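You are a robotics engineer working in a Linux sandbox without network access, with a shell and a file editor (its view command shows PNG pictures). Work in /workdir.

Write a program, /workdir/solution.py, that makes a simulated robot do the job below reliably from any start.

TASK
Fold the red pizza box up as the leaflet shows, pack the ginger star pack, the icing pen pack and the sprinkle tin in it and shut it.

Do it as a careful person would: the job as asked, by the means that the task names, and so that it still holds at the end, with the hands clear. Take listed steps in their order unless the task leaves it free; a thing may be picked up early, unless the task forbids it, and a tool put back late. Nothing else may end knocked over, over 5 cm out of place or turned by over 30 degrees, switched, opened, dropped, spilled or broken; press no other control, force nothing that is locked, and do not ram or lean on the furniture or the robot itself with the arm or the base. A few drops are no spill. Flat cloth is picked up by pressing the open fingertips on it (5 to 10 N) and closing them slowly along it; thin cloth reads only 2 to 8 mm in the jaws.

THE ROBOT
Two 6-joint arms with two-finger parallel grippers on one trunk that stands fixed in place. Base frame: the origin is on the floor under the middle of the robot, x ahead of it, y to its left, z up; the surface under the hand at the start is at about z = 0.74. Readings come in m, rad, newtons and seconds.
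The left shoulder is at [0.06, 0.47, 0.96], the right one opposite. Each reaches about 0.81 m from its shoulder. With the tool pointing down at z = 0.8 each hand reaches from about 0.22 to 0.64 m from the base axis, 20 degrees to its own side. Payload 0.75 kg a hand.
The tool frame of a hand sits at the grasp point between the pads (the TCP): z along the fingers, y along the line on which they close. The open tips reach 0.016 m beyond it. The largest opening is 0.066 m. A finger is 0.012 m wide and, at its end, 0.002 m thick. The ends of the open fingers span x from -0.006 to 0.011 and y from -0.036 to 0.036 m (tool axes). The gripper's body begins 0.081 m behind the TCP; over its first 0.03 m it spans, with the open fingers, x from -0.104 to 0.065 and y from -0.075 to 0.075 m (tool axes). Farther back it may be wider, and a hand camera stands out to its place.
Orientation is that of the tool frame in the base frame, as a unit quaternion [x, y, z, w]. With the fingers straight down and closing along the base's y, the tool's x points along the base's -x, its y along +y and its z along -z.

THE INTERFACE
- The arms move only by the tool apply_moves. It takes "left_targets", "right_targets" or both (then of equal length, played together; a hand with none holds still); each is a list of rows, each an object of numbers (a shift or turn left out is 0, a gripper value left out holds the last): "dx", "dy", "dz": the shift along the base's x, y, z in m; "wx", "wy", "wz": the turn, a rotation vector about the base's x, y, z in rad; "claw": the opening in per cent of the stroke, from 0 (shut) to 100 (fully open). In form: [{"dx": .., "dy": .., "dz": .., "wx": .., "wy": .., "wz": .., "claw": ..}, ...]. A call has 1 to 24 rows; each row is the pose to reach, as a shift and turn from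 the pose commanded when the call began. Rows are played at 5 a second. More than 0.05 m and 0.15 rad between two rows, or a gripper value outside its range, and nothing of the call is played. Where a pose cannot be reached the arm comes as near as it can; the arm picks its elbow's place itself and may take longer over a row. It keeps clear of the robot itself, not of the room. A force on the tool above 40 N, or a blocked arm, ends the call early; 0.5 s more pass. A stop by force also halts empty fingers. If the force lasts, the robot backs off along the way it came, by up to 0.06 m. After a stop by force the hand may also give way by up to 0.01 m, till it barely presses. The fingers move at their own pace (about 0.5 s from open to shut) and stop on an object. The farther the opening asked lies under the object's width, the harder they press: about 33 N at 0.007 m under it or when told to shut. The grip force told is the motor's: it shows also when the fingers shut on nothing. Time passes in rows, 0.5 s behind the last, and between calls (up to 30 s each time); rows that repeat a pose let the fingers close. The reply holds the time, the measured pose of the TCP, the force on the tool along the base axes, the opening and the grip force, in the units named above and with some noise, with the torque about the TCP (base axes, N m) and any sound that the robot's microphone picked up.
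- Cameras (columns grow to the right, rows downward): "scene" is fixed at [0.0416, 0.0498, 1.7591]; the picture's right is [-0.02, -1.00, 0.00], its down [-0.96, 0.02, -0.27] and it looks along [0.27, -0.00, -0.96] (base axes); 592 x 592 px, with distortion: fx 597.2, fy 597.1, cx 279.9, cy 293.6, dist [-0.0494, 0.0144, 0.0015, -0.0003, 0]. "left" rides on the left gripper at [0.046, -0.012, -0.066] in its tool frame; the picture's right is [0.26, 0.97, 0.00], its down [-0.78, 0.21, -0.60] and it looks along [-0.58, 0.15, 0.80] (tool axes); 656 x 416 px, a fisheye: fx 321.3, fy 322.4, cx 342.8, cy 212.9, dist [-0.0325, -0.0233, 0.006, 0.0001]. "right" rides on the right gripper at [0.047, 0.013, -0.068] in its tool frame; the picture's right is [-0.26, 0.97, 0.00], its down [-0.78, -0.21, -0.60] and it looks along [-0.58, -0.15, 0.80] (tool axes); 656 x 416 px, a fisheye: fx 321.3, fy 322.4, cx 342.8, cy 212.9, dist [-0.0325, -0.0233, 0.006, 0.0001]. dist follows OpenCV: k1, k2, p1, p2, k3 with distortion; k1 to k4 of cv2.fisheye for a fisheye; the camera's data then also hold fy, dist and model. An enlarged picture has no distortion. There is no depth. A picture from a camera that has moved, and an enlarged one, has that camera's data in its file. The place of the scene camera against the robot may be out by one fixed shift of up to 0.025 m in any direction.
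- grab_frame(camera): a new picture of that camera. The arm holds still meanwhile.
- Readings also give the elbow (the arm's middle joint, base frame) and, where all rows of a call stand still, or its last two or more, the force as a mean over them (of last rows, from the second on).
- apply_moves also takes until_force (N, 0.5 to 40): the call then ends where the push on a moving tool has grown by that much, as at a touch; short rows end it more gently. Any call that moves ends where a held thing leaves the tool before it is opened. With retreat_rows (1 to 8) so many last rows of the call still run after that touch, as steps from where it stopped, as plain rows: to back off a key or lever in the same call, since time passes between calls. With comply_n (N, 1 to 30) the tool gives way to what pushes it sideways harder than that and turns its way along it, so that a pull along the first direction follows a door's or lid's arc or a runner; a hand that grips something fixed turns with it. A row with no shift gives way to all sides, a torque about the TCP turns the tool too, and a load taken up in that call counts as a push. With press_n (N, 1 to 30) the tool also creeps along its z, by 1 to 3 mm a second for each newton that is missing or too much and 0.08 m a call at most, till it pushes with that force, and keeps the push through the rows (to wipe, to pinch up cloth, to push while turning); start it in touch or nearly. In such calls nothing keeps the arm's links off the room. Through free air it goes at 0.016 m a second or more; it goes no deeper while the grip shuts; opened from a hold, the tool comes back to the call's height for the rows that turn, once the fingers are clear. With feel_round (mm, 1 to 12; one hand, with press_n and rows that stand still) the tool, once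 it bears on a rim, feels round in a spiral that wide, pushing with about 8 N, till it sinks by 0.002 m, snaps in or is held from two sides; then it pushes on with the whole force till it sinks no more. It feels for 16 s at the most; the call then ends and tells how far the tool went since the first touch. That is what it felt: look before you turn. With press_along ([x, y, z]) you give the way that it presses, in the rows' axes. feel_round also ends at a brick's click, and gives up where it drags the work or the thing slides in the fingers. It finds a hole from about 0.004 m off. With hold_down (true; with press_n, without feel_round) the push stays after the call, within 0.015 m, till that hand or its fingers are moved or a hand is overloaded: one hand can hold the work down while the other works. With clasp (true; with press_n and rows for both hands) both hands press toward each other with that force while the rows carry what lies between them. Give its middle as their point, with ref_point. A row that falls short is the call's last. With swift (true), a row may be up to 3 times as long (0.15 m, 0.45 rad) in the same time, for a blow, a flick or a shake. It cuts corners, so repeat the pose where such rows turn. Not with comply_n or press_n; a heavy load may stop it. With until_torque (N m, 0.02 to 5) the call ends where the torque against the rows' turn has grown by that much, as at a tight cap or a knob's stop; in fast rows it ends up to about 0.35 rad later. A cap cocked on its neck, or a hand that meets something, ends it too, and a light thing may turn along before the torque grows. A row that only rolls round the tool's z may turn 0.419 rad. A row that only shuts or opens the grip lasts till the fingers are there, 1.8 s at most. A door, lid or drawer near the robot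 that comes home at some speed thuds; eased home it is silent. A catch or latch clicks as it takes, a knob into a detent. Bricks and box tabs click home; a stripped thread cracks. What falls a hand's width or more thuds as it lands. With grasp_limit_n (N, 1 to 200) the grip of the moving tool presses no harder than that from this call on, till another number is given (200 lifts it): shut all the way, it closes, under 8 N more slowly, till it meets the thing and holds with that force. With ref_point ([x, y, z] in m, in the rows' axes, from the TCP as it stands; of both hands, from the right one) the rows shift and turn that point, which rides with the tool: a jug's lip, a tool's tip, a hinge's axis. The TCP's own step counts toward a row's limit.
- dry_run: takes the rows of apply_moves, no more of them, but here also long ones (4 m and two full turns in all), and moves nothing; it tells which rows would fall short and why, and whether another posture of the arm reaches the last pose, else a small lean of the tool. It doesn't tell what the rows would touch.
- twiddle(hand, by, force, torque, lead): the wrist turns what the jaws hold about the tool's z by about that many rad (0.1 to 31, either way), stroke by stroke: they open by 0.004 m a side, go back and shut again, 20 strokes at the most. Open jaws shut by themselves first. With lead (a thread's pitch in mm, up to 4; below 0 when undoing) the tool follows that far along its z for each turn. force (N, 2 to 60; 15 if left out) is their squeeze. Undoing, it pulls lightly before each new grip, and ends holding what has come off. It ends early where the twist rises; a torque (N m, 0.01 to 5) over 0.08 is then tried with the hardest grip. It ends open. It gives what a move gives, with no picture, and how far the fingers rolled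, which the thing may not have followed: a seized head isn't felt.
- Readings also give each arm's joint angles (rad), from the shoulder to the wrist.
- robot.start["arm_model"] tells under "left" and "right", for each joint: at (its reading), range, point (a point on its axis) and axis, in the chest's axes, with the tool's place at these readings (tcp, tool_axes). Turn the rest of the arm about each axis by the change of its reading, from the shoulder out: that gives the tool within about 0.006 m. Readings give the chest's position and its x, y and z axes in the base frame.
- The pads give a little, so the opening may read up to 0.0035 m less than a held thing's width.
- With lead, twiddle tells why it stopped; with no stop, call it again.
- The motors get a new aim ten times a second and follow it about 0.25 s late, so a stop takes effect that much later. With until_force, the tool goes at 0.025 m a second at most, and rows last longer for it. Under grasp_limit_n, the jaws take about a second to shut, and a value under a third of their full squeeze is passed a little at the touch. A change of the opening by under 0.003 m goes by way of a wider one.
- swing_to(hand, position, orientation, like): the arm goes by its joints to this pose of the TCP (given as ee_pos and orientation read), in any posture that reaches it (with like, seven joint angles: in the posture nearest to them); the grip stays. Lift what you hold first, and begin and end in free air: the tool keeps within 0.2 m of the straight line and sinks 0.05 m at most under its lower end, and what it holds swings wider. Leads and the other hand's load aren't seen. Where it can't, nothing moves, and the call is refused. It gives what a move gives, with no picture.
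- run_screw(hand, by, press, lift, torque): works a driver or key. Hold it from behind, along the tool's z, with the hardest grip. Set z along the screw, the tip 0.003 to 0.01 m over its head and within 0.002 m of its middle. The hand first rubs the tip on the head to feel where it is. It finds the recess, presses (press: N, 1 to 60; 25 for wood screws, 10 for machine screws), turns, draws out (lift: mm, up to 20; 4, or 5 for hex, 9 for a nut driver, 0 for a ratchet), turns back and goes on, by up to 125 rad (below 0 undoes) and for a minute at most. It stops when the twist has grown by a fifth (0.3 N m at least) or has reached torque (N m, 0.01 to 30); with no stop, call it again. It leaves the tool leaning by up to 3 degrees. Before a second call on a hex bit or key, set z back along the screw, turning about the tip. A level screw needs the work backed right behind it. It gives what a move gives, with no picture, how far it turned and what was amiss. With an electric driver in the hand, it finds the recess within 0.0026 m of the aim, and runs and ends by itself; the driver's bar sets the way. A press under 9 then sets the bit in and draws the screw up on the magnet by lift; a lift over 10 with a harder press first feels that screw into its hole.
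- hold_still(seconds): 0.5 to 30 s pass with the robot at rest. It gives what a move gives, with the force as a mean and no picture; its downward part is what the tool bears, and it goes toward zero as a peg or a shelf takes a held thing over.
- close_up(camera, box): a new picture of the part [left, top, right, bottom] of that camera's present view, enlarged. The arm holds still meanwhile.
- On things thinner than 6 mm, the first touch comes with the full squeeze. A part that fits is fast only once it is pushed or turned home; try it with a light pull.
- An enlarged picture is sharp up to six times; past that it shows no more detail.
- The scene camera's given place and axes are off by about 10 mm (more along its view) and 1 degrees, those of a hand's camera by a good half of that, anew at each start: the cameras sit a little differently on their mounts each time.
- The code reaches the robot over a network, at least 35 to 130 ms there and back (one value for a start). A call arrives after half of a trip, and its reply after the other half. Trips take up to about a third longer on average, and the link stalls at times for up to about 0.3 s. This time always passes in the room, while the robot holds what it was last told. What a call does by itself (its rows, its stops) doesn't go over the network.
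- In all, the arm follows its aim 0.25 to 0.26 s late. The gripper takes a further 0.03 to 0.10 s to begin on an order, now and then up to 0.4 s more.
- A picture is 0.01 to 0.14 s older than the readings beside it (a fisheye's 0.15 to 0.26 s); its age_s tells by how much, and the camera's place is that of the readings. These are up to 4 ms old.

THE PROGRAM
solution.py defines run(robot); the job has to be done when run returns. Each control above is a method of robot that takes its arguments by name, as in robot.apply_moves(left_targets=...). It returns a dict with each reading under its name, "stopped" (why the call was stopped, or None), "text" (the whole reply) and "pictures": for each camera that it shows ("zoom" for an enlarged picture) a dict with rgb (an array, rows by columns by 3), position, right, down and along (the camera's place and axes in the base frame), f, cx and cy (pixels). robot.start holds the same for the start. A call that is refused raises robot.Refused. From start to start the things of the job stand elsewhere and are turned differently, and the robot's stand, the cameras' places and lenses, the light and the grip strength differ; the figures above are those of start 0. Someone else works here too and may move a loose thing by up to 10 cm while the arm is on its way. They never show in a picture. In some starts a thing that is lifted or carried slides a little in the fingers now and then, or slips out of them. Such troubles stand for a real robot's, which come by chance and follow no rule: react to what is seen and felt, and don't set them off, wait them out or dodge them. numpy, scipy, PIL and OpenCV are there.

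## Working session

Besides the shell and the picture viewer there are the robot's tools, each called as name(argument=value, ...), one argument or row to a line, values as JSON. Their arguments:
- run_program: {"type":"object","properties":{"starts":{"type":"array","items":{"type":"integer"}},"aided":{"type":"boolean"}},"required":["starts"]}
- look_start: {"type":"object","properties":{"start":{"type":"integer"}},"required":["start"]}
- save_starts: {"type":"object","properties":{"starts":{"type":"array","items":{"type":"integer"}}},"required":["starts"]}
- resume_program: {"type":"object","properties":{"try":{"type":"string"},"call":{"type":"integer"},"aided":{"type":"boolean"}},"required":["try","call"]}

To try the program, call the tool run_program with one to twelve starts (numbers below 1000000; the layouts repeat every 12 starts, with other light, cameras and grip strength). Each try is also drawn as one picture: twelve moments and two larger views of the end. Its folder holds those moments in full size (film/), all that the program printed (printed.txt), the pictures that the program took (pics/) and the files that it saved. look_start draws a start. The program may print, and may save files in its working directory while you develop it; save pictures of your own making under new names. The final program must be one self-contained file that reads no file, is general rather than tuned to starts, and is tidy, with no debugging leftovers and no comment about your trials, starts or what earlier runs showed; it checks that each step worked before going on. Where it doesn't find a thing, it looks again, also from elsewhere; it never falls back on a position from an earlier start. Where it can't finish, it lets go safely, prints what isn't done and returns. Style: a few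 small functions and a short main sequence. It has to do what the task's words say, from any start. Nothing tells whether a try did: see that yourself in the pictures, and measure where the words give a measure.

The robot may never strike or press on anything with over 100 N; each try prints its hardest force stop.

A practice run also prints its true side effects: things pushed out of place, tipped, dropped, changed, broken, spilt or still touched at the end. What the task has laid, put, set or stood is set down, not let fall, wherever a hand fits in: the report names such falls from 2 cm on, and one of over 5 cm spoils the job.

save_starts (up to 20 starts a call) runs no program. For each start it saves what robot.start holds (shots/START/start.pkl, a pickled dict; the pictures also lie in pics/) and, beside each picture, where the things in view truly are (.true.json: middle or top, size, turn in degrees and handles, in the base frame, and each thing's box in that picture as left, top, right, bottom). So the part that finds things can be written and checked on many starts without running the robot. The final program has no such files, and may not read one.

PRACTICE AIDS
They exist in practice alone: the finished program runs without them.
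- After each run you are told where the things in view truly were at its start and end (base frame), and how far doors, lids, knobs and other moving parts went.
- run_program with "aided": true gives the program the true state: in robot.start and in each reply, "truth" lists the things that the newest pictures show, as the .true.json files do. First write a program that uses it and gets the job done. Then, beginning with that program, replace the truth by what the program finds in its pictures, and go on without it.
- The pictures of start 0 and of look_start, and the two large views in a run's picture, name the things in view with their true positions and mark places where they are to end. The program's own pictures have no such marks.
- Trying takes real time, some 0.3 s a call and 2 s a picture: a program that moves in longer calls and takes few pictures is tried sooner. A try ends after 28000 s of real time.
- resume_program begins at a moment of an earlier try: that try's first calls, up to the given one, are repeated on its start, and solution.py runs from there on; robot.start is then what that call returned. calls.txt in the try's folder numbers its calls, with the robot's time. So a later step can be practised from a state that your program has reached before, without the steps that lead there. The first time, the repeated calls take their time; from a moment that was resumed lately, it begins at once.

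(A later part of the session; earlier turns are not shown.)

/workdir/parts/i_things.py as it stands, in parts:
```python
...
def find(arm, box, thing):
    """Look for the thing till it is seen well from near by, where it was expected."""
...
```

```bash
cd /workdir; ls runs | tail -15; for s in 98 44; do echo == $s; grep -n -A14 'close_lid' runs/056_start$s/log.txt | cut -c1-330 | head -60; done
```

```text
055_start84
055_start85
055_start87
055_start89
055_start90
056_start100
056_start103
056_start105
056_start106
056_start107
056_start44
056_start56
056_start96
056_start97
056_start98
== 98
92:close_lid
93-     ajar lid=46 flap=104 | r [   5 -175   71] e[ 18 -12   8] w51 G0 F[ -5 -20  20] (7 27 99: 176 -103) (7 27 99: 173 -138) (7 27 99: 152 -137) (7 27 99: 142 -136) (7 27 99: 133 -148) (7 27 99: 124 -163) (7 27 99: 117 -180) (7 27 99: 117 -181)
94-     tucked back=7 lid=27 flap=99 | l [ -6 -73  72] e[-2 -5  2] w31 G0 F[ 1 -2  2]
95-     shut  | l [ -8 -53  48] e[-4  5 -8] w26 G0 F[0 0 2] => #60 t2296 q0.31 404 131 -2 back=-1 lid=59 | T back=10 lid=19 flap=71 | err [ -2 -71   0] ear-+=-4 top=-11 inner=4 ear--=5 back=-12 ear+-=4 lid=40 flap=-4
96- => #61 t2304 q0.88 406 203 -2 back=7 lid=25 | T back=10 lid=19 | err  top=-15 back=-4 ear+-=4 lid=5 flap=-4
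97- [goal 0.4 0.06 0]carry_box => #62 t2363 q0.76 400 62 1  | T  | err [ 0 -3  0] top=-15 ear--=4 ear+-=4 lid=4
98:close_lid
99-     ajar back=90 ear+-=90 lid=46 | r [  1 -65  78] e[ 1  9 14] w50 G0 F[-5 -7 18] (90 49 71: 8 2) (90 56 71: 23 1) (90 56 109: 29 1) (90 57 127: 32 0) (90 63 131: 34 0) (86 76 139: 27 -0) (87 82 122: 27 -0) (87 83 118: 27 -0)
100-     tucked back=87 lid=83 flap=118 | l [-2 52 69] e[-2 -2 -1] w31 G2 F[-1  0  2]
101-     shut lid=93 flap=87 | l [-1 65 56] e[-1  1  0] w26 G1 F[-2 -2 17] => #63 t2477 q0.73 402 70 1 back=87 lid=89 | T back=88 lid=93 | err  front=4 top=-16 flap=-19
102-
103-END t2497 real2224 ear-+=90 side-=90 front=90 top=92 inner=87 ear--=90 back=88 ear++=90 side+=90 ear+-=90 wing-=94 lid=93 flap=87 wing+=96 true [-0. 27.] z16 yaw3 tilt0 true [  0. -18.] z13 yaw3 tilt0 true [ -0. -60.] z29 yaw25 tilt34
== 44
116:close_lid
117-     ajar back=90 ear+-=90 ear--=90 lid=55 | r [ -2 -69  61] e[-2  3 -2] w51 G1 F[-6 -8  8] [c 0.6] (90 56 75: -9 11) (90 56 75: 24 6) (90 56 105: 22 1) (90 56 125: 33 -0) (90 60 130: 34 -0) (90 68 129: 33 -0) (90 76 126: 29 -0) (90 76 126: 29 -0)
118-     blocked lid=76 flap=126 | l [-3 51 77] e[-4 -8  7] w31 G2 F[ 1 -1  2] (90 60 83: -23 8) (90 60 83: 12 10) (85 67 108: 8 1) (84 68 136: 21 -0) (85 68 129: 32 0) (86 73 132: 34 0) (86 80 129: 30 -0) (86 80 129: 30 -0)
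119-     blocked back=86 lid=80 flap=129 | l [-2 45 76] e[-1 -6  7] w32 G1 F[1 0 4] (87 65 83: -29 9) (87 65 83: 6 11) (85 70 102: 3 1) (85 72 123: 3 -1) (85 69 128: 30 -0) (86 74 130: 33 -1) (90 78 136: 32 -1) (90 79 138: 33 -0)
120-     tucked back=90 flap=138 | l [-11  43  72] e[ 0 -4  6] w30 G1 F[2 0 2]
121-     shut back=86 | l [-10  47  86] e[  2 -16  30] w37 G33 F[ 1 -1 25] => #79 t2961 q0.81 473 7 -2 back=52 lid=53 | T back=50 lid=56 flap=92 | err [-2 -1  0] inner=-6 wing-=41
122:close_lid
123-     ajar back=85 lid=70 | r [  4 -69  78] e[ 7  4 14] w50 G0 F[ 2 -1  8] [c 0.6] (85 72 92: -41 3) (85 72 92: -8 16) (85 72 92: -5 -4) (86 75 92: -5 -18) (86 79 92: -5 -22) (87 85 92: -5 -22) (88 91 92: -5 -14) (88 92 92: -5 -13)
124-     tucked back=88 lid=92 | l [-5 51 73] e[-4 -8  3] w31 G0 F[-1  0  2]
125-     shut  | l [-3 67 58] e[-2 -2  2] w26 G0 F[ 1 -4 15] => #80 t3068 q0.74 473 8 -3 back=53 lid=53 | T back=50 lid=56 | err [-2 -2  0] inner=-5 wing-=41
126:close_lid
127-     ajar back=80 ear+-=99 | r [  6 -72  82] e[11  4 18] w50 G0 F[ 0 -4 11] [c 0.6] (82 59 92: 8 10) (84 64 92: 19 13) (84 66 103: 19 1) (84 65 126: 29 -0) (84 68 130: 35 -1) (86 74 130: 32 -0) (87 82 126: 28 -0) (87 82 126: 28 -0)
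128-     tucked back=87 ear+-=89 lid=82 flap=126 | l [-7 48 71] e[-5 -9  1] w31 G1 F[0 0 3]
129-     shut lid=92 top=85 inner=95 flap=92 | l [-4 66 58] e[-2 -1  2] w26 G1 F[-8  6 14] => #81 t3178 q0.74 473 10 -3 back=53 lid=53 | T back=50 lid=56 | err [-2 -2  0] wing-=42
130:close_lid
131-     ajar back=82 ear+-=93 | r [  4 -73  79] e[ 7  1 15] w50 G0 F[ 1 -2  8] [c 0.7] (82 60 92: 4 12) (83 64 92: 20 16) (84 65 100: 17 2) (84 64 123: 30 -0) (84 67 126: 33 -0) (85 73 127: 32 1) (86 80 123: 28 0) (86 80 123: 28 0)
132-     tucked back=86 ear+-=89 lid=80 flap=123 | l [-5 49 76] e[-5 -8  6] w32 G1 F[ 0 -1  3]
133-     shut back=89 lid=91 flap=92 | l [-3 66 58] e[-2 -1  2] w26 G0 F[ 1 -5 15] => #82 t3287 q0.75 472 13 -3 back=53 lid=52 | T back=50 lid=56 | err [-3 -1  0] wing-=42
134:close_lid
135-     ajar back=85 lid=73 wing+=94 | r [  5 -67  79] e[ 8  6 15] w49 G0 F[3 0 8] [c 0.7] (86 77 92: -57 -4) (86 78 92: -27 13) (86 78 92: -22 -7) (86 78 92: -15 -21) (86 78 92: -5 -23) (87 85 92: -5 -21) (88 92 92: -5 -14) (88 92 92: -5 -13)
136-     tucked lid=92 | l [-5 50 73] e[-4 -9  3] w31 G0 F[ 1 -2  4]
137-     shut  | l [-4 69 58] e[-3 -1  2] w26 G0 F[-3  1 16] => #83 t3394 q0.73 471 14 -4 back=53 lid=52 | T back=50 lid=56 | err [-3 -1  0] top=-4 wing-=43
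138:close_lid
139-     ajar back=80 ear--=96 | r [  4 -74  80] e[ 9  2 16] w50 G0 F[ 1 -3 11] [c 0.7] (81 58 92: 17 10) (83 62 92: 22 16) (83 64 104: 26 2) (84 65 124: 32 0) (84 68 128: 34 -0) (86 74 129: 32 -0) (87 82 126: 28 -0) (87 82 126: 28 -0)
140-     tucked back=87 ear--=89 lid=82 wing-=92 flap=126 | l [-7 48 72] e[-4 -8  2] w31 G1 F[ 0 -1  3]
141-     shut lid=91 top=89 inner=90 flap=92 | l [-6 65 57] e[-3 -1  1] w26 G0 F[ 0 -3 16] => #84 t3502 q0.74 472 18 -4 back=53 lid=53 | T back=50 lid=56 | err [-3 -1  0] top=-8 wing-=44
142-
143-END t3522 real3314 back=50 ear+-=88 side+=90 ear--=89 side-=90 lid=56 front=90 wing+=92 ear++=90 top=89 ear-+=90 inner=90 wing-=92 flap=92 true [-4. 26.] z16 yaw-0 tilt0 true [ -1. -20.] z13 yaw-0 tilt0 true [ -3. -61.] z16 yaw25 tilt0
```

```bash
cd /workdir; sed -n 1,93p runs/056_start98/log.txt | cut -c1-260
```

```text
began 08:45:01
[ -4  -9  -7   8 -12 -12  -1  -1  -2   0  10  -2  -1   2   6  -4  -3  -2]
[-8  3 -5 15 24 53 13  0  2  0  1 -3 -6 -1  8 -3  4 -7]
 => #0 t159 q0.98 406 -40 21  | T  | err  
table 0.232 0 [[0.551, 0.251, 1.381], [0.459, 0.251, 1.558], [0.378, 0.245, 0.334]]
 [goal 0.39 -0.14 0.359]drag_box => #1 t189 q0.99 384 -146 24  | T  | err  
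raise_flap side- c0 w61 G6, c0 w60 G16, l15 w50 G0, => #2 t224 q0.98 400 -138 24 side-=16 | T side-=15 | err  
raise_flap side- c15 w56 G3, c15 w56 G12, <STOP row 23 (right hand): the force on the tool passed its limit at 4> l22 w62 G0, => #3 t253 q0.98 416 -128 24 side-=22 | T side-=22 | err  
 [goal 0.39 -0.14 0.424]drag_box => #4 t269 q0.97 388 -142 25  | T  | err  
raise_flap side- c22 w57 G5, l58 w48 G3, => #5 t295 q0.98 410 -132 25 side-=29 | T side-=29 | err  
raise_flap side- c30 w51 G5, l79 w46 G0, => #6 t322 q0.98 421 -125 25 side-=38 | T side-=38 | err  
 [goal 0.39 -0.14 0.438]drag_box => #7 t338 q0.97 388 -143 26  | T  | err  
raise_flap side- o129 w13 G0, => #8 t363 q0.97 398 -136 26 side-=67 | T side-=66 | err  
raise_flap side- <STOP row 22 (right hand): the force on the tool passed its limit at 4> o108 w20 G1, => #9 t396 q0.95 441 -120 20 side-=70 | T side-=70 | err  
 [goal 0.39 -0.14 0]carry_box => #10 t416 q0.99 400 -137 0  | T  | err  
raise_flap side- o137 w21 G0, d130 w23 G0, => #11 t454 q0.98 421 -137 -0 side-=79 | T side-=78 | err  
raise_flap side+ c1 w60 G2, c1 w57 G4, c1 w56 G13, l49 w53 G3, => #12 t497 q0.98 422 -132 -2 side+=19 | T side+=21 | err  
raise_flap side+ c21 w56 G2, c20 w53 G5, l68 w50 G4, => #13 t538 q0.99 422 -129 -3 side+=27 | T side+=32 | err  side+=-5
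raise_flap side+ [c 0.7] c32 w54 G5, l86 w43 G0, => #14 t576 q0.99 423 -127 -4 side+=43 | T side+=41 | err  
raise_flap side+ [c 0.7] o135 w15 G4, => #15 t614 q0.99 416 -127 -4 side+=69 | T side+=69 | err  
raise_flap side+ o141 w24 G9, d143 w22 G1, => #16 t661 q0.99 406 -127 -3 side+=84 | T ear++=-7 side+=84 ear+-=-7 | err  
press_side side-
     insist 9 ear-+=-25 side-=148 ear--=-25 | r [-43  23  29] e[ 3 -2  2] w0 G25 F[-11  -8  15]
     swept ear-+=-48 side-=153 ear--=-48 | r [-41  23  25] e[ 5 -3 -2] w0 G25 F[-6 -2  7] => #17 t709 q0.95 406 -126 -3 side-=92 | T ear-+=-24 side-=91 ear--=-24 | err  
press_side side+
     insist 9 ear++=-19 side+=145 ear+-=-19 | r [48 23 30] e[ 2 -3  3] w0 G26 F[6 0 7]
     insist 13 ear++=-22 ear+-=-22 | r [46 22 28] e[ 1 -4  1] w0 G26 F[ 8  1 10]
     insist 15 ear++=-27 side+=148 ear+-=-27 | r [46 22 27] e[ 0 -3  0] w0 G26 F[ 8 -1 12]
     swept ear++=-62 side+=158 ear+-=-63 | r [42 22 21] e[-5 -4 -7] w0 G26 F[8 2 6] => #18 t783 q0.92 404 -124 -3 side+=93 | T ear++=-31 side+=93 ear+-=-31 | err  
 [goal 0.395 -0.04 0]carry_box => #19 t823 q0.90 395 -40 -0  | T  | err  
turn_ear ear+-
     swept side+=88 ear+-=163 | r [ 76 -43  20] e[ 1  0 -1] w17 G0 F[-6 -6  2] => #20 t887 q0.92 395 -39 -0 ear+-=88 | T ear+-=87 | err  
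turn_ear ear--
     swept ear--=163 | r [-73 -46  21] e[ 1 -2  0] w16 G0 F[-2 -5  1] => #21 t952 q0.92 393 -36 -0 ear--=88 | T side-=87 ear--=88 | err  
turn_ear ear++
     swept ear++=163 | l [76 45 20] e[-1  1 -1] w16 G1 F[-6  6  1] => #22 t1013 q0.93 391 -38 0 ear++=90 | T ear++=89 | err  
turn_ear ear-+
     swept ear-+=164 side-=90 | l [-75  46  21] e[2 2 0] w15 G0 F[-4  6  1] => #23 t1059 q0.96 392 -39 -0 ear-+=89 | T ear-+=88 | err  
roll_frontcarry_box [c 0.6]
     front front=89 top=90 inner=72 | l [-2 79 26] e[-2 -4  4] w18 G28 F[ 4 -5  2]
     squeezed  | l [-2 79 26] e[-2 -3  4] w18 G26 F[ 2 -5  2] <HEARD click, click>
     rocked top=80 inner=100 | l [-2 83 24] e[-1  1  2] w9 G23 F[ 5 -6  1]
     opened  | l [-3 84 23] e[-1  1 -1] w20 G0 F[ 5 -7 -1] => #24 t1166 q0.85 391 -41 -1 front=91 top=71 inner=54 | T front=90 top=80 inner=99 | err  top=-9 inner=-46
seat_tabs
     pressed top=91 inner=88 | l [ 1 81 56] e[0 0 0] w49 G0 F[ 2 -1 25] => #25 t1202 q0.85 390 -39 -1 front=90 top=45 inner=88 | T front=90 top=91 inner=88 | err  top=-46
 [goal 0.4 0.06 0]carry_box => #26 t1228 q0.93 399 58 -0  | T  | err  inner=4
raise_flap wing+ c0 w52 G4, c0 w48 G5, c0 w47 G13, l8 w40 G0, => #27 t1270 q0.92 403 60 -1 wing+=9 | T wing+=8 | err  top=-4 inner=4
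raise_flap wing+ c7 w51 G7, l58 w47 G2, => #28 t1306 q0.92 404 63 -3 wing+=23 | T wing+=26 | err  top=-4 inner=4
raise_flap wing+ c26 w50 G6, l85 w40 G0, => #29 t1345 q0.93 403 65 -3 wing+=36 | T wing+=39 | err  top=-4 inner=4
raise_flap wing+ o148 w12 G0, => #30 t1384 q0.92 395 66 -4 wing+=77 | T wing+=78 | err  top=-5 inner=4
raise_flap wing+ o163 w11 G0, d163 w11 G0, => #31 t1431 q0.89 392 66 -5 wing+=98 | T wing+=98 | err  top=-5 inner=4
raise_flap wing- [c 0.2] c1 w51 G6, c1 w50 G16, l17 w40 G0, => #32 t1469 q0.91 402 66 -3 wing-=18 | T wing-=17 | err  top=-6 inner=4
raise_flap wing- c17 w48 G2, c17 w47 G13, l65 w41 G0, => #33 t1502 q0.85 413 65 -2 wing-=30 | T wing-=31 | err  top=-6
raise_flap wing- c32 w45 G4, l53 w40 G7, => #34 t1534 q0.89 429 68 1 wing-=34 | T wing-=36 | err  top=-6
 [goal 0.4 0.06 0]carry_box => #35 t1578 q0.90 399 59 0  | T  | err  top=-6
raise_flap wing- o142 w16 G0, => #36 t1607 q0.88 404 61 1 wing-=73 | T wing-=73 | err  ear-+=-4 top=-7
raise_flap wing- o161 w14 G0, d161 w14 G0, => #37 t1644 q0.87 409 62 2 wing-=96 | T wing-=96 | err [ 0 -2  0] ear-+=-4 top=-7
raise_flap flap c1 w52 G4, c1 w50 G10, l15 w44 G0, => #38 t1695 q0.87 412 75 1 flap=15 | T flap=15 | err  ear-+=-4 top=-8
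raise_flap flap c15 w50 G5, l66 w45 G0, => #39 t1743 q0.86 412 85 -1 flap=33 | T flap=31 | err  top=-8
 [goal 0.4 0.06 0]carry_box => #40 t1787 q0.87 401 62 1  | T  | err  top=-8
raise_flap flap o133 w13 G0, => #41 t1818 q0.83 402 74 1 flap=72 | T flap=68 | err  ear-+=-4 top=-9 ear--=4 ear+-=4 flap=4

pack ginger star pack => #42 t1818 q0.82 402 74 1  | T  | err  ear-+=-4 top=-9 ear--=4 ear+-=4
 #43 err(1 0 0) [saw 0.381] [lies 117 188 114 236]
transfer
     gripped  | l [154 173  12] e[1 0 0] w51 G21 F[ 0 -1  3]  true [154. 173.] z13 yaw80 tilt0
     carried  | l [-1 18 48] e[-1  0 -2] w51 G20 F[ 4 -5 -4]  true [-1. 18.] z50 yaw0 tilt0
     set  | l [ 1 20 15] e[0 2 0] w51 G20 F[ 1 -2  6]  true [ 0. 20.] z16 yaw0 tilt0 => #44 t1864 q0.85 402 75 1  | T  | err  ear-+=-4 top=-9
 [goal 0.4 0.06 0]carry_box => #45 t1908 q0.85 401 64 1  | T  | err  ear-+=-4 top=-9 ear--=4 ear+-=4
 #46 err(1 0 0) [saw 0.855] [lies -56 59 -4 49]
nudge
     set  | l [ 2  1 16] e[ 0  0 -1] w50 G0 F[ 6 -8 -2]  true [-0. 34.] z16 yaw0 tilt0 => #47 t1942 q0.87 401 69 1  | T  | err [ 0 -2  0] ear-+=-4 top=-10 ear--=5 ear+-=4 flap=4
 #48 err(1 -1 -0) [saw 0.947] [lies -56 59 10 62]
pack icing pen pack => #49 t1958 q0.87 401 69 1  | T  | err  ear-+=-4 top=-10 ear--=5 ear+-=4 flap=4
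 #50 err(0 1 1) [saw 0.337] [lies 44 84 126 237]
transfer
     gripped  | l [ 63 181   4] e[-2  2 -2] w37 G25 F[0 0 0]  true [ 62. 180.] z10 yaw-89 tilt0
     carried  | l [  0 -28  44] e[0 0 0] w37 G25 F[-6  7  1]  true [ -2. -28.] z50 yaw-1 tilt0
     set  | l [  0 -26   7] e[-1  1 -2] w37 G24 F[-1  0  8]  true [ -3. -26.] z13 yaw-1 tilt0 => #51 t2000 q0.88 401 72 1  | T  | err [ 0 -2  0] ear-+=-4 top=-10 ear--=5 ear+-=4
 #52 err(1 -0 -0) [saw 0.514] [lies -57 53 -46 -6]
nudge
     set  | l [  0 -36  11] e[2 0 0] w50 G0 F[ 0 -3  4]  true [-2. -7.] z13 yaw0 tilt0 => #53 t2048 q0.84 401 72 1  | T  | err  ear-+=-4 top=-11 ear--=4 ear+-=4
 #54 err(1 1 -0) [saw 0.502] [lies -56 54 -24 15]
pack sprinkle tin => #55 t2064 q0.86 401 73 1  | T  | err  ear-+=-4 top=-11 ear--=4
 #56 err(-1 -1 0) [saw 0.26] [lies -44 2 149 194]
transfer
     gripped  | l [-21 170  12] e[-1  0  0] w45 G20 F[-2  2  1]  true [-20. 171.] z13 yaw-10 tilt0
     carried  | l [ -2 -57  48] e[-2  1 -2] w45 G20 F[ 2 -3 -3]  true [ -3. -59.] z49 yaw37 tilt0
     set  | l [  0 -56  15] e[0 1 0] w45 G20 F[ 1 -1  6]  true [ -1. -58.] z16 yaw36 tilt0 => #57 t2111 q0.86 400 72 1  | T  | err  ear-+=-4 top=-11 ear--=4
 #58 err(2 0 0) [saw 0.482] [lies -22 24 -79 -33]lift_lid [c 0.6]
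     lifted lid=13 flap=56 | r [   4 -201  205] e[ 2 -1  2] w2 G33 F[-5 -9 -3] => #59 t2182 q0.88 401 73 1 back=7 lid=9 | T back=14 lid=-1 flap=68 | err [ 1 -2  0] ear-+=-4 top=-11 ear--=4 back=-7 ear+-=4 lid=10
close_lid
     ajar lid=46 flap=104 | r [   5 -175   71] e[ 18 -12   8] w51 G0 F[ -5 -20  20] (7 27 99: 176 -103) (7 27 99: 173 -138) (7 27 99: 152 -137) (7 27 99: 142 -136) (7 27 99: 133 -148) (7 27 99: 124 -163) (7 27 99: 117 -180) (7 27 99: 117 -181)
```

```bash
cd /workdir; for f in runs/05[356]_start*/log.txt; do echo -n "$(dirname $f | cut -c6-) "; grep -m1 '^ *ajar' $f | cut -c6-95 | tr '\n' ' '; grep '^END' $f | grep -o 'ear[+-]-=[0-9]*' | tr '\n' ' '; grep -c lift_lid $f; done
```

```text
053_start72 ajar lid=10 | r [  3 -41 209] e[1 0 0] w66 G0 F[-4 -7 -1] ear--=89 ear+-=90 1
053_start73 ajar back=90 lid=10 | r [  3 -42 210] e[ 2 -2  0] w66 G0 F[-5 -5  0] ear--=89 ear+-=87 1
053_start74 ajar lid=10 | r [  3 -41 210] e[ 1 -1  1] w66 G0 F[-4 -6 -2] ear--=90 ear+-=89 1
053_start75 ajar lid=10 | r [  2 -44 211] e[ 2 -2  2] w66 G0 F[-5 -6  0] ear--=90 ear+-=90 1
053_start76 ajar lid=10 | r [  1 -44 209] e[ 0  0 -1] w66 G0 F[-5 -6  0] ear--=90 ear+-=90 1
053_start77 ajar lid=10 | r [  4 -43 209] e[ 2 -2  0] w66 G0 F[-5 -7  0] ear--=90 ear+-=90 1
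053_start78 ajar lid=10 | r [  0 -39 211] e[-2  0  2] w66 G0 F[-6 -7  0] ear--=90 ear+-=90 1
053_start79 ajar back=90 lid=10 | r [  3 -42 208] e[ 1 -1 -1] w66 G0 F[-5 -6  0] ear--=90 ear+-=90 1
053_start81 ajar lid=10 | r [  3 -41 209] e[ 0 -1  0] w66 G0 F[-5 -7 -1] ear--=90 ear+-=90 1
053_start82 ajar back=90 lid=9 | r [  5 -43 211] e[4 0 1] w66 G0 F[-6 -7 -1] ear--=90 ear+-=90 1
053_start83 ajar lid=10 | r [  0 -41 209] e[-2  1  0] w66 G0 F[-6 -7  0] ear+-=90 ear--=90 1
055_start20 ajar back=90 lid=54 top=95 inner=84 | r [ -2 -71  61] e[-2  3 -3] w52 G1 F[-4 -4  5] [c 0. ear--=90 ear+-=90 1
055_start32 ajar back=90 lid=54 | r [ -1 -73  60] e[-1  1 -4] w52 G1 F[-4 -3  4] [c 0.6] ear+-=90 ear--=90 1
055_start8 ajar back=90 lid=52 | r [ -2 -70  62] e[-2  3 -1] w51 G1 F[-2 -4  5] [c 0.6] ear+-=90 ear--=90 1
055_start84 ajar back=90 lid=50 | r [  0 -73  62] e[-1  1 -2] w51 G1 F[-2 -4  5] ear--=90 ear+-=90 1
055_start85 ajar back=90 lid=53 | r [  0 -71  60] e[-1  3 -3] w52 G1 F[-2 -6  5] ear--=90 ear+-=90 1
055_start87 ajar back=90 lid=54 | r [  0 -70  61] e[-1  2 -3] w51 G1 F[-3 -4  5] ear--=90 ear+-=90 1
055_start89 ajar back=90 lid=55 | r [  0 -70  60] e[-2  3 -4] w52 G0 F[-2 -4  4] ear--=90 ear+-=90 1
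055_start90 ajar back=90 lid=54 | r [  0 -70  61] e[-2  1 -3] w52 G0 F[-4 -8  8] ear--=90 ear+-=90 1
056_start100 ajar inner=86 top=93 back=90 lid=52 | r [ -1 -73  61] e[-2  2 -2] w51 G1 F[-3 -3  6] (90 5 ear--=90 ear+-=90 1
056_start103 ear--=87 ear+-=88 0
056_start105 ajar back=90 lid=54 | r [ -1 -69  61] e[-2  2 -2] w52 G2 F[-3 -5  5] (90 55 79: -6 8) (90  ear--=90 ear+-=89 1
056_start106 ajar back=90 lid=54 | r [  2 -73  60] e[ 1  2 -3] w51 G0 F[-2 -6  7] (90 56 80: -12 5) (90 ear--=90 ear+-=90 1
056_start107 ajar back=90 ear+-=90 lid=53 | r [ -1 -70  63] e[-3  1 -1] w51 G2 F[-6 -9  9] (90 54 79: - ear+-=90 ear--=90 1
056_start44 ajar back=90 ear+-=90 ear--=90 lid=55 | r [ -2 -69  61] e[-2  3 -2] w51 G1 F[-6 -8  8] [c  ear+-=88 ear--=89 1
056_start56 ajar back=90 lid=54 | r [ -1 -69  60] e[ 0  3 -3] w52 G1 F[-4 -6  6] [c 0.6] (90 55 76: -3 ear+-=90 ear--=90 1
056_start96 ajar back=90 lid=53 | r [  3 -72  60] e[ 1  1 -3] w52 G1 F[-3 -4  5] (90 56 75: -9 7) (90  ear--=90 ear+-=90 1
056_start97 ajar back=90 lid=50 | r [  2 -73  62] e[ 0  2 -2] w52 G1 F[-2 -4  6] (90 52 69: 0 4) (90 5 ear--=90 ear+-=89 1
056_start98 ajar lid=46 flap=104 | r [   5 -175   71] e[ 18 -12   8] w51 G0 F[ -5 -20  20] (7 27 99: 1 ear--=90 ear+-=90 1
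```

```bash
cd /workdir; for f in runs/056_start*/log.txt; do echo "$(dirname $f | cut -c6-) $(grep -o 'T.*flap=[0-9]*' $f | grep -o 'flap=[0-9]*' | tail -2 | head -1)"; grep -m1 -A2 '^ *ajar' $f | sed 's/^ *ajar[^(]*//' | cut -c1-230; done; grep -A8 -m1 '^close_lid' runs/055_start32/log.txt | cut -c1-200; grep -h lifted runs/05[56]*/log.txt | cut -c1-170
```

```text
056_start100 flap=73
(90 55 73: -7 4) (90 56 73: 23 1) (90 58 111: 26 -0) (90 57 127: 35 -1) (89 65 128: 34 -1) (88 73 127: 32 -1) (90 78 123: 28 -1) (90 79 123: 28 -1)
     tucked lid=79 flap=123 | l [ 0 51 71] e[-3 -5  1] w31 G3 F[ 0 -2  2]
     shut lid=90 flap=90 | l [ 1 67 56] e[-2  1  0] w26 G1 F[-2 -2 16] => #61 t2398 q0.81 401 67 0 back=88 lid=103 | T back=88 lid=91 | err [ 0 -3  0] inner=5 ear-+=-4 top=-10 lid=12 flap=-13 ear+-=4
056_start103 flap=31
056_start105 flap=79
(90 55 79: -6 8) (90 55 79: 26 6) (90 56 104: 28 0) (90 57 121: 32 0) (90 63 125: 33 -0) (90 70 125: 31 -1) (90 78 120: 28 -0) (90 78 120: 28 -0)
     tucked lid=78 flap=120 | l [-2 54 71] e[-3 -5  1] w31 G2 F[ 1 -1  3]
     shut lid=90 flap=91 | l [-2 71 56] e[-2  2  0] w26 G1 F[-2 -1 16] => #66 t2472 q0.80 401 69 0 back=89 lid=99 | T back=88 lid=91 | err [ 1 -2  0] top=-10 lid=9 flap=-7
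056_start106 flap=5
(90 56 80: -12 5) (90 56 80: 23 4) (90 57 108: 26 -0) (90 57 124: 33 -1) (88 64 126: 35 -1) (88 72 126: 33 -1) (90 78 122: 29 -1) (90 78 122: 29 -1)
     tucked lid=78 flap=122 | l [ 0 51 73] e[-1 -6  3] w32 G2 F[ 3 -2  2]
     shut lid=90 flap=90 | l [ 1 68 56] e[0 0 0] w27 G0 F[ 0 -2 15] => #55 t2275 q0.78 401 67 -0 back=89 lid=102 | T back=88 lid=90 | err [ 0 -3  0] ear--=5 ear-+=-4 top=-12 ear+-=4 lid=12 flap=-4
056_start107 flap=80
(90 54 79: -3 7) (90 56 79: 26 5) (90 57 106: 29 -0) (90 57 123: 33 -0) (90 62 127: 34 -0) (90 70 128: 33 -0) (90 78 124: 29 -0) (90 78 124: 29 -0)
     tucked lid=78 flap=124 | l [ 0 52 71] e[-3 -6  1] w31 G2 F[ 2 -2  3]
     shut lid=90 flap=90 | l [ 0 66 55] e[-3  2 -1] w26 G1 F[-1 -1 17] => #63 t2463 q0.76 403 81 0 back=85 lid=94 | T back=88 lid=91 | err [3 2 0] front=4 top=-8 lid=4 flap=-7
056_start44 flap=75
(90 56 75: -9 11) (90 56 75: 24 6) (90 56 105: 22 1) (90 56 125: 33 -0) (90 60 130: 34 -0) (90 68 129: 33 -0) (90 76 126: 29 -0) (90 76 126: 29 -0)
     blocked lid=76 flap=126 | l [-3 51 77] e[-4 -8  7] w31 G2 F[ 1 -1  2] (90 60 83: -23 8) (90 60 83: 12 10) (85 67 108: 8 1) (84 68 136: 21 -0) (85 68 129: 32 0) (86 73 132: 34 0) (86 80 129: 30 -0) (86 80 129: 30 -0)
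     blocked back=86 lid=80 flap=129 | l [-2 45 76] e[-1 -6  7] w32 G1 F[1 0 4] (87 65 83: -29 9) (87 65 83: 6 11) (85 70 102: 3 1) (85 72 123: 3 -1) (85 69 128: 30 -0) (86 74 130: 33 -1) (90 78 136: 32 -1) (90 79 138: 33 -0)
056_start56 flap=4
(90 55 76: -3 7) (90 57 76: 24 5) (90 57 105: 25 0) (90 58 128: 32 -1) (90 62 130: 34 -1) (90 70 131: 33 -0) (90 78 123: 32 -1) (90 80 120: 30 -1)
     tucked lid=80 flap=120 | l [-2 51 69] e[-4 -4 -1] w34 G1 F[-3  0  2]
     shut lid=90 top=88 inner=91 flap=90 | l [-1 65 56] e[-1  0  0] w26 G0 F[ 2 -4 16] => #80 t2886 q0.80 465 3 -0 back=86 lid=100 | T back=88 lid=91 | err  lid=9 top=-5 inner=4 flap=-9
056_start96 flap=6
(90 56 75: -9 7) (90 56 75: 25 4) (90 58 107: 27 -1) (90 58 123: 33 -1) (88 65 123: 33 -1) (88 73 123: 31 -0) (90 78 118: 28 0) (90 78 118: 28 -0)
     tucked lid=78 flap=118 | l [ 3 55 71] e[-1 -5  1] w31 G2 F[1 0 3]
     shut lid=90 flap=90 | l [ 3 67 55] e[-1 -1 -1] w27 G0 F[ 0 -2 18] => #62 t2372 q0.72 400 68 0 back=90 lid=100 | T back=88 lid=91 | err [ 2 -3  0] ear-+=-4 top=-6 inner=4 lid=9 flap=-7
056_start97 flap=4
(90 52 69: 0 4) (90 57 69: 20 2) (89 59 108: 26 1) (88 59 124: 34 1) (88 65 129: 36 1) (88 73 127: 33 1) (89 79 124: 29 1) (89 79 123: 29 1)
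     tucked lid=79 flap=123 | l [ 1 51 71] e[-3 -5  1] w32 G2 F[1 0 3]
     shut lid=91 flap=90 | l [ 1 68 55] e[-2  1 -1] w26 G1 F[ 0 -2 16] => #59 t2309 q0.78 402 65 1 back=91 lid=99 | T back=88 lid=92 | err [ 2 -3  0] ear-+=-5 ear--=4 top=-10 ear+-=4 lid=7 flap=-14
056_start98 flap=
(7 27 99: 176 -103) (7 27 99: 173 -138) (7 27 99: 152 -137) (7 27 99: 142 -136) (7 27 99: 133 -148) (7 27 99: 124 -163) (7 27 99: 117 -180) (7 27 99: 117 -181)
     tucked back=7 lid=27 flap=99 | l [ -6 -73  72] e[-2 -5  2] w31 G0 F[ 1 -2  2]
     shut  | l [ -8 -53  48] e[-4  5 -8] w26 G0 F[0 0 2] => #60 t2296 q0.31 404 131 -2 back=-1 lid=59 | T back=10 lid=19 flap=71 | err [ -2 -71   0] ear-+=-4 top=-11 inner=4 ear--=5 back=-12 ear+-=4 lid=40 flap=-4
close_lid
     ajar back=90 lid=54 | r [ -1 -73  60] e[-1  1 -4] w52 G1 F[-4 -3  4] [c 0.6]
     blocked lid=85 flap=45 | l [-4 52 79] e[ -4 -10  12] w25 G0 F[ 2 -1  4]
     blocked  | l [-5 48 79] e[ -4 -10  12] w25 G0 F[ 1 -1  5]
     blocked  | l [-5 44 79] e[-4 -9 12] w26 G0 F[ 0 -1  3]
     shut lid=63 flap=57 | l [-11  21 138] e[-10 -13   7] w26 G0 F[-1  0 -4] => #76 t2690 q0.81 467 -5 -1 back=53 lid=44 | T back=49 lid=48 | err [-1 -2  0] back=4 inner=-5 lid=-4 flap=7
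close_lid
     ajar back=90 lid=60 flap=62 | r [ -7 -72  56] e[-6  2 -7] w51 G0 F[ 0 -2  0] [c 0.6]
     tucked lid=88 flap=90 | l [-2 65 72] e[3 0 5] w26 G1 F[1 1 3]
     lifted lid=13 top=87 inner=92 flap=61 | r [  -2 -202  203] e[ 1 -4  0] w2 G33 F[-6 -6 -2] => #84 t2875 q0.79 466 -5 -1 back=13 lid=1 | T back=15 lid=-1 flap=72 | err
     lifted lid=13 flap=58 | r [  -1 -200  203] e[ 1 -2  0] w2 G30 F[-7 -8 -2] => #75 t2588 q0.81 469 -7 -1 back=15 lid=1 | T back=16 lid=-1 flap=70 | err [-1 -2  0] inne
     lifted lid=13 flap=60 | r [  -3 -202  202] e[-1 -5  0] w2 G33 F[-5 -7 -1] => #83 t2901 q0.84 466 -4 -1 back=8 lid=8 | T back=14 lid=-1 flap=72 | err  back=-6 lid=9 i
     lifted lid=13 flap=68 | r [   0 -200  202] e[ 0 -4  2] w2 G33 F[ -6 -10  -1] => #59 t2157 q0.75 401 69 0 back=1 lid=21 | T back=14 lid=-1 flap=80 | err [ 2 -3  0] ba
     lifted lid=13 flap=62 | r [   0 -200  203] e[-1 -1  1] w2 G33 F[-6 -9 -2] => #64 t2370 q0.83 401 73 0 back=11 lid=6 | T back=15 lid=-1 flap=73 | err [ 2 -2  0] ear--
     lifted lid=14 flap=65 | r [  -3 -201  202] e[-1 -3  1] w2 G33 F[-5 -9 -1] => #54 t1977 q0.76 400 76 0 back=10 lid=7 | T back=14 lid=-1 flap=75 | err  top=-12 ear-+=-
     lifted lid=14 flap=66 | r [   3 -200  201] e[ 2 -3  0] w2 G33 F[-5 -9 -2] => #62 t2339 q0.79 400 64 0 back=12 lid=4 | T back=15 lid=-1 flap=78 | err  top=-13 ear+-=4
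     lifted lid=14 flap=65 | r [   1 -200  204] e[ 3 -2  3] w2 G33 F[ -5 -10  -1] => #63 t2365 q0.74 403 70 -0 back=8 lid=11 | T back=14 lid=-1 flap=77 | err [ 2 -1 -1] b
     lifted lid=12 flap=61 | r [   1 -199  203] e[ 1 -1  1] w2 G33 F[ -7 -10  -3] => #60 t2293 q0.87 403 64 -0 back=12 lid=4 | T back=16 lid=-1 flap=73 | err [ 1 -4  0] e
     lifted lid=13 flap=68 | r [   0 -198  202] e[ 1 -2  1] w2 G25 F[-5 -9 -2] => #65 t2354 q0.77 401 69 0 back=12 lid=5 | T back=15 lid=-1 flap=79 | err  top=-10 lid=6 e
     lifted lid=13 flap=68 | r [   0 -199  201] e[ 0 -2  1] w2 G22 F[-5 -9 -2] => #54 t2153 q0.76 402 66 -0 back=10 lid=7 | T back=15 lid=-1 flap=80 | err [ 0 -3  0] back
     lifted lid=13 flap=67 | r [   0 -199  203] e[ 0 -2  2] w2 G33 F[ -6 -10  -2] => #62 t2347 q0.74 403 72 0 back=6 lid=14 | T back=15 lid=-1 flap=80 | err [3 0 0] top=-
     lifted lid=20 flap=66 | r [  -1 -198  201] e[ 2 -3  0] w2 G33 F[-7 -7 -2] => #78 t2814 q0.71 467 -3 -1 back=1 lid=26 | T back=13 lid=6 flap=75 | err  back=-12 lid=19
     lifted lid=13 flap=64 | r [  -2 -199  203] e[ 0 -3  2] w2 G33 F[-6 -8 -1] => #79 t2771 q0.79 465 -4 -1 back=10 lid=8 | T back=15 lid=-1 flap=76 | err  back=-5 lid=9 
     lifted lid=12 flap=64 | r [   2 -199  203] e[ 0 -1  1] w2 G33 F[-5 -9 -2] => #61 t2252 q0.78 401 67 0 back=11 lid=6 | T back=15 lid=-1 flap=75 | err [ 3 -2  0] ear-+
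     lifted lid=12 flap=58 | r [   2 -199  203] e[0 0 0] w2 G33 F[-7 -9 -3] => #58 t2195 q0.84 402 63 1 back=14 lid=3 | T back=16 lid=-1 flap=70 | err [ 2 -4  0] ear-+=-4
     lifted lid=13 flap=56 | r [   4 -201  205] e[ 2 -1  2] w2 G33 F[-5 -9 -3] => #59 t2182 q0.88 401 73 1 back=7 lid=9 | T back=14 lid=-1 flap=68 | err [ 1 -2  0] ear-+=
```

```bash
cd /workdir; sed -n '/^def lid_tuck/,/^def hold_front/p' parts_v8/g_pair.py; grep -h -A2 -m1 '^close_lid' runs/055_start*/log.txt | grep 'tucked\|blocked' | cut -c1-120; cat tmp/edit.py; cat tmp/drys.sh
```

```text
def lid_tuck(chain):
    """The aims that come down astride the lid's front corner, steer the flap in and press the lid shut."""
    aims = [chain.aim(chain.face([90, lid], 0.02), -4, 0.042, True, rows=5) for lid in (28, 40, 52)]
    chain = Chain(chain.box, chain.names, chain.finger)
    aims.append(chain.aim(chain.face([90, 54, 100], 0.022), -22, 0.031, push=chain.out * 3, rows=5))
    aims += [chain.aim(chain.face([90, lid, flap], 0.022), -45, 0.026, push=chain.out * force, rows=3)
             for lid, flap, force in ((57, 114, 6), (62, 115, 7), (68, 114, 7), (74, 111, 6), (81, 103, 3))]
    return aims + [chain.aim(chain.face([90, 81], 0.018), 0, 0.026, True, rows=9),
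                   chain.aim(chain.face([90, 90], 0.018), 0, 0.026, True, push=-EZ * 8, rows=6)]


def steer_in(arm, aims, inward):
    """Steer the flap into the box. If it lands on the front wall, go back and bend it farther."""
    for extra in (0, 0.004, 0.008):
        way = [aim.shifted(inward * extra) for aim in aims]
        if arm.move(*way, way[-1]) and arm.now().point[2] < way[-1].tip()[2] + 0.007:
            NOTE("tucked")
            return True
        NOTE("blocked")
        arm.move(*way[2::-1])
    return False


def hold_front(arms, box):
     tucked back=88 lid=90 flap=89 | l [ 2 67 67] e[3 1 0] w26 G0 F[2 1 2]
     blocked lid=85 flap=45 | l [-4 52 79] e[ -4 -10  12] w25 G0 F[ 2 -1  4]
     tucked lid=81 flap=127 | l [-5 57 68] e[-4 -5  1] w23 G3 F[0 0 2]
     tucked lid=80 flap=124 | l [ 1 55 69] e[-3 -7  3] w27 G2 F[ 1 -1  3]
     tucked lid=80 flap=119 | l [ 0 57 70] e[-2 -5  3] w26 G2 F[ 1 -1  2]
     tucked lid=81 flap=121 | l [ 0 57 67] e[-2 -7  0] w27 G3 F[ 1 -2  3]
     tucked lid=81 flap=119 | l [-1 58 68] e[-3 -4  1] w27 G2 F[ 0 -1  3]
     tucked lid=82 flap=104 | l [-2 62 71] e[-3 -1  4] w26 G1 F[0 0 2]
def edit(p,*pairs):
    p='/workdir/parts/'+p if '/' not in p else '/workdir/'+p; s=open(p).read()
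    for a,b in pairs:
        if isinstance(a,tuple): a=s[s.index(a[0]):s.index(a[1],s.index(a[0]))]
        assert s.count(a)==1,(p,a,s.count(a)); s=s.replace(a,b)
    open(p,'w').write(s)
#!/bin/bash
# tmp/drys.sh PHI SEED...   compact dry runs on random layouts
phi=$1; shift
printf '%s\n' "$@" | OMP_NUM_THREADS=1 OPENBLAS_NUM_THREADS=1 xargs -P2 -I{} sh -c "python3 /workdir/tmp/dry.py 3 {} $phi > /workdir/tmp/dry_${phi}_{}.txt 2>&1"
for s in "$@"; do f=/workdir/tmp/dry_${phi}_$s.txt; grep LAYOUT $f; echo "    " $(grep -o '^[a-z_]* *[a-z+-]*.*\[c \(-0\.[0-9]\|0\|0\.[0-3]\)\]' $f | sed 's/ =>.*//' | cut -c1-44 | sort | uniq | tr '\n' ';') $(grep -o 'NEAR -\?[0-9]*' $f | sort -k2 -n | head -1) $(grep 'EXC\|Stopped\|Error\|is folded' $f | sort | uniq | cut -c1-110); done
```

```bash
cd /workdir; for s in 056_start44 056_start56 055_start8 055_start20 055_start32; do echo == $s; sed -n 4,5p runs/$s/log.txt | cut -c1-150; grep -B2 -A1 LEAFLET runs/$s/log.txt | cut -c1-220; done; cat shots/8/*.true.json | python3 -c "
import sys,re
t=sys.stdin.read()
i=t.find('leaflet'); print(t[i-20:i+400])"
```

```text
== 056_start44
 => #0 t162 q0.81 429 -304 -50  | T  | err  
table 0.278 -44 [[0.636, -0.074, 3.018], [0.438, -0.06, 2.207], [0.51, -0.01, 0.19]]
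raise_flap side- c23 w55 G3, c23 w53 G6, l70 w48 G2, => #7 t442 q0.73 378 -330 -50 side-=34 | T side-=33 | err  
raise_flap side- o116 w12 G0, => #8 t492 q0.74 388 -344 -50 side-=61 | T side-=59 | err  
raise_flap side- o140 w20 G9, <STOP row 4 (right hand): the force on the tool passed its limit at 42> d130 w20 G2, <LEAFLET [ 15. -18.] t530> => #9 t542 q0.64 406 -366 -48 side-=74 | T side-=73 | err  
 [goal 0.34 -0.31 -0.611]carry_box <LEAFLET [ 1. -2.] t575> => #10 t584 q0.78 341 -312 -35  | T  | err  
raise_flap side- o138 w23 G9, d140 w22 G2, => #11 t646 q0.78 351 -321 -37 side-=83 | T side-=82 | err  
== 056_start56
 => #0 t164 q0.84 429 -304 -50  | T  | err  
table 0.277 -44 [[0.638, -0.073, 0.001], [0.438, -0.06, 2.189], [0.51, -0.009, 1.387]]
== 055_start8
 => #0 t156 q0.86 429 -303 -50  | T  | err  
table 0.277 -44 [[0.637, -0.073, 3.022], [0.437, -0.06, 2.192], [0.509, -0.008, 1.433]]
== 055_start20
 => #0 t160 q0.85 430 -304 -50  | T  | err  
table 0.278 -44 [[0.638, -0.072, -0.118], [0.439, -0.06, 2.19], [0.509, -0.008, 2.067]]
== 055_start32
 => #0 t158 q0.84 430 -305 -50  | T  | err  
table 0.279 -44 [[0.641, -0.075, 3.014], [0.44, -0.061, 2.19], [0.512, -0.01, 0.714]]
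cat: 'shots/8/*.true.json': No such file or directory
```

```bash
cd /workdir; sed -n 4,50p runs/056_start44/log.txt | cut -c1-200; ls runs/056_start44 shots/8 pics | head -30
```

```text
 => #0 t162 q0.81 429 -304 -50  | T  | err  
table 0.278 -44 [[0.636, -0.074, 3.018], [0.438, -0.06, 2.207], [0.51, -0.01, 0.19]]
 [goal 0.356 -0.32 -0.865]drag_box <STOP row 9 (right hand): the force on the tool passed its limit at 40> => #1 t193 q0.74 374 -317 -50  | T  | err  
raise_flap side- c0 w62 G6, c0 w60 G10, l15 w54 G0, => #2 t245 q0.75 383 -325 -49 side-=15 | T side-=15 | err  
raise_flap side- c15 w57 G0, c15 w54 G1, c15 w52 G4, l59 w49 G0, => #3 t300 q0.73 390 -337 -48 side-=27 | T side-=26 | err  
 [goal 0.335 -0.31 -0.845]drag_box => #4 t319 q0.65 333 -306 -46  | T  | err  
raise_flap side- c26 w55 G1, c26 w51 G2, c26 w50 G7, l56 w48 G12, => #5 t372 q0.64 335 -319 -49 side-=23 | T side-=23 | err  
 [goal 0.376 -0.32 -0.858]drag_box => #6 t390 q0.70 369 -319 -50  | T  | err  
raise_flap side- c23 w55 G3, c23 w53 G6, l70 w48 G2, => #7 t442 q0.73 378 -330 -50 side-=34 | T side-=33 | err  
raise_flap side- o116 w12 G0, => #8 t492 q0.74 388 -344 -50 side-=61 | T side-=59 | err  
raise_flap side- o140 w20 G9, <STOP row 4 (right hand): the force on the tool passed its limit at 42> d130 w20 G2, <LEAFLET [ 15. -18.] t530> => #9 t542 q0.64 406 -366 -48 side-=74 | T side-=73 | err 
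 [goal 0.34 -0.31 -0.611]carry_box <LEAFLET [ 1. -2.] t575> => #10 t584 q0.78 341 -312 -35  | T  | err  
raise_flap side- o138 w23 G9, d140 w22 G2, => #11 t646 q0.78 351 -321 -37 side-=83 | T side-=82 | err  
 [goal 0.332 -0.3 -0.524]carry_box => #12 t690 q0.83 334 -300 -30  | T  | err  
raise_flap side+ c0 w61 G5, c0 w59 G11, l15 w54 G0, => #13 t728 q0.79 330 -293 -32 side+=14 | T side+=15 ear--=4 | err  
raise_flap side+ c15 w58 G6, l27 w53 G0, => #14 t767 q0.78 321 -283 -31 side+=26 | T side+=27 ear--=9 | err  
raise_flap side+ c27 w54 G3, c27 w52 G8, l80 w44 G0, => #15 t805 q0.78 320 -277 -30 side+=37 | T side+=38 | err  
raise_flap side+ o136 w15 G6, => #16 t840 q0.82 320 -275 -29 side+=71 | T side+=71 | err  
raise_flap side+ o143 w20 G10, d145 w21 G6, => #17 t886 q0.79 317 -271 -27 side+=86 | T ear+-=-10 side+=86 ear++=-10 | err  ear++=9
 #18 err(-1 -0 1) [saw 0.658] [c 0.7]
transfer
     gripped  | r [  8 242   5] e[-2  0 -1] w37 G32 F[1 1 2]  true [ 10. 242.] z10 yaw-27 tilt0
     carried  | r [210 160  41] e[-1 -1  0] w37 G32 F[-1  0 -4]  true [211. 158.] z47 yaw-63 tilt0
     set  | r [210 160   5] e[-1  0 -1] w37 G32 F[1 0 5]  true [211. 159.] z10 yaw-64 tilt0 #19 err(0 2 -1) [saw 0.666] #20 err(-3 1 0) [saw 0.661] [c 0.6]
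transfer
     gripped  | r [ 47 324  11] e[ 0  1 -1] w44 G33 F[3 4 0]  true [ 49. 324.] z13 yaw9 tilt0
     carried  | r [269 177  46] e[ 1 -1 -1] w44 G33 F[ 8  4 -3]  true [270. 176.] z48 yaw-36 tilt0
     set  | r [267 176  11] e[-2 -2 -1] w44 G33 F[0 1 4]  true [268. 176.] z13 yaw-36 tilt1 #21 err(-1 2 0) [saw 0.288] [goal 0.395 -0.115 -0.0873]carry_box => #22 t1014 q0.77 395 -116 -5  | T  | err 
press_side side- [c 0.7]
     insist 9 ear--=-26 side-=148 ear-+=-25 | r [-46  22  29] e[ 2 -3  2] w0 G26 F[-10  -7  15]
     swept ear--=-50 side-=154 ear-+=-50 | r [-43  22  25] e[ 5 -3 -2] w0 G26 F[-8 -2  8] => #23 t1064 q0.85 395 -114 -4 side-=92 | T ear--=-26 side-=92 ear-+=-26 | err  
press_side side+ [c 0.7]
     insist 9 ear+-=-24 side+=147 ear++=-24 | r [46 26 29] e[ 3 -1  2] w0 G26 F[7 1 7]
     insist 13  | r [45 26 28] e[ 2 -1  1] w0 G26 F[10  1  9]
     insist 15 ear+-=-30 ear++=-30 | r [44 25 27] e[ 0 -2  0] w0 G26 F[11  4 12]
     swept ear+-=-65 side+=158 ear++=-65 | r [41 25 20] e[-7 -2 -7] w0 G26 F[8 2 7] => #24 t1141 q0.83 387 -111 -6 side+=94 | T ear+-=-33 side+=94 ear++=-33 | err  
 [goal 0.406 -0.0509 0]carry_box => #25 t1180 q0.80 406 -52 -0  | T  | err  
turn_ear ear+-
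     swept ear+-=165 side+=89 | r [ 75 -42  19] e[-1 -1 -1] w17 G0 F[-6 -5  2] => #26 t1244 q0.82 404 -51 -2 ear+-=88 | T ear+-=88 | err  
turn_ear ear--
     swept ear--=165 | r [-77 -42  22] e[2 2 1] w16 G1 F[ 0 -2  2] => #27 t1320 q0.84 405 -51 -1 ear--=92 | T ear--=91 side-=87 | err  
turn_ear ear++ [c 0.4]
     swept ear++=165 | l [74 44 26] e[0 0 4] w15 G0 F[-8  7  3] => #28 t1388 q0.81 404 -52 -1 ear++=93 | T ear++=89 | err [-2  0  1] ear++=4
turn_ear ear-+
     swept side-=90 ear-+=165 | l [-80  44  23] e[2 0 1] w15 G0 F[-1  3  1] => #29 t1435 q0.85 405 -54 -2 ear-+=93 | T side-=87 ear-+=90 | err  ear++=4
roll_front [c 0.5]carry_box [c 0.5]
     front side-=90 front=89 top=89 inner=74 | l [-5 79 27] e[-3 -3  6] w18 G23 F[ 4 -5  5]
pics:

runs/056_start44:
calls.txt
film.png
log.txt
printed.txt
records.pkl
solution.py

shots/8:
pics
start.pkl
```

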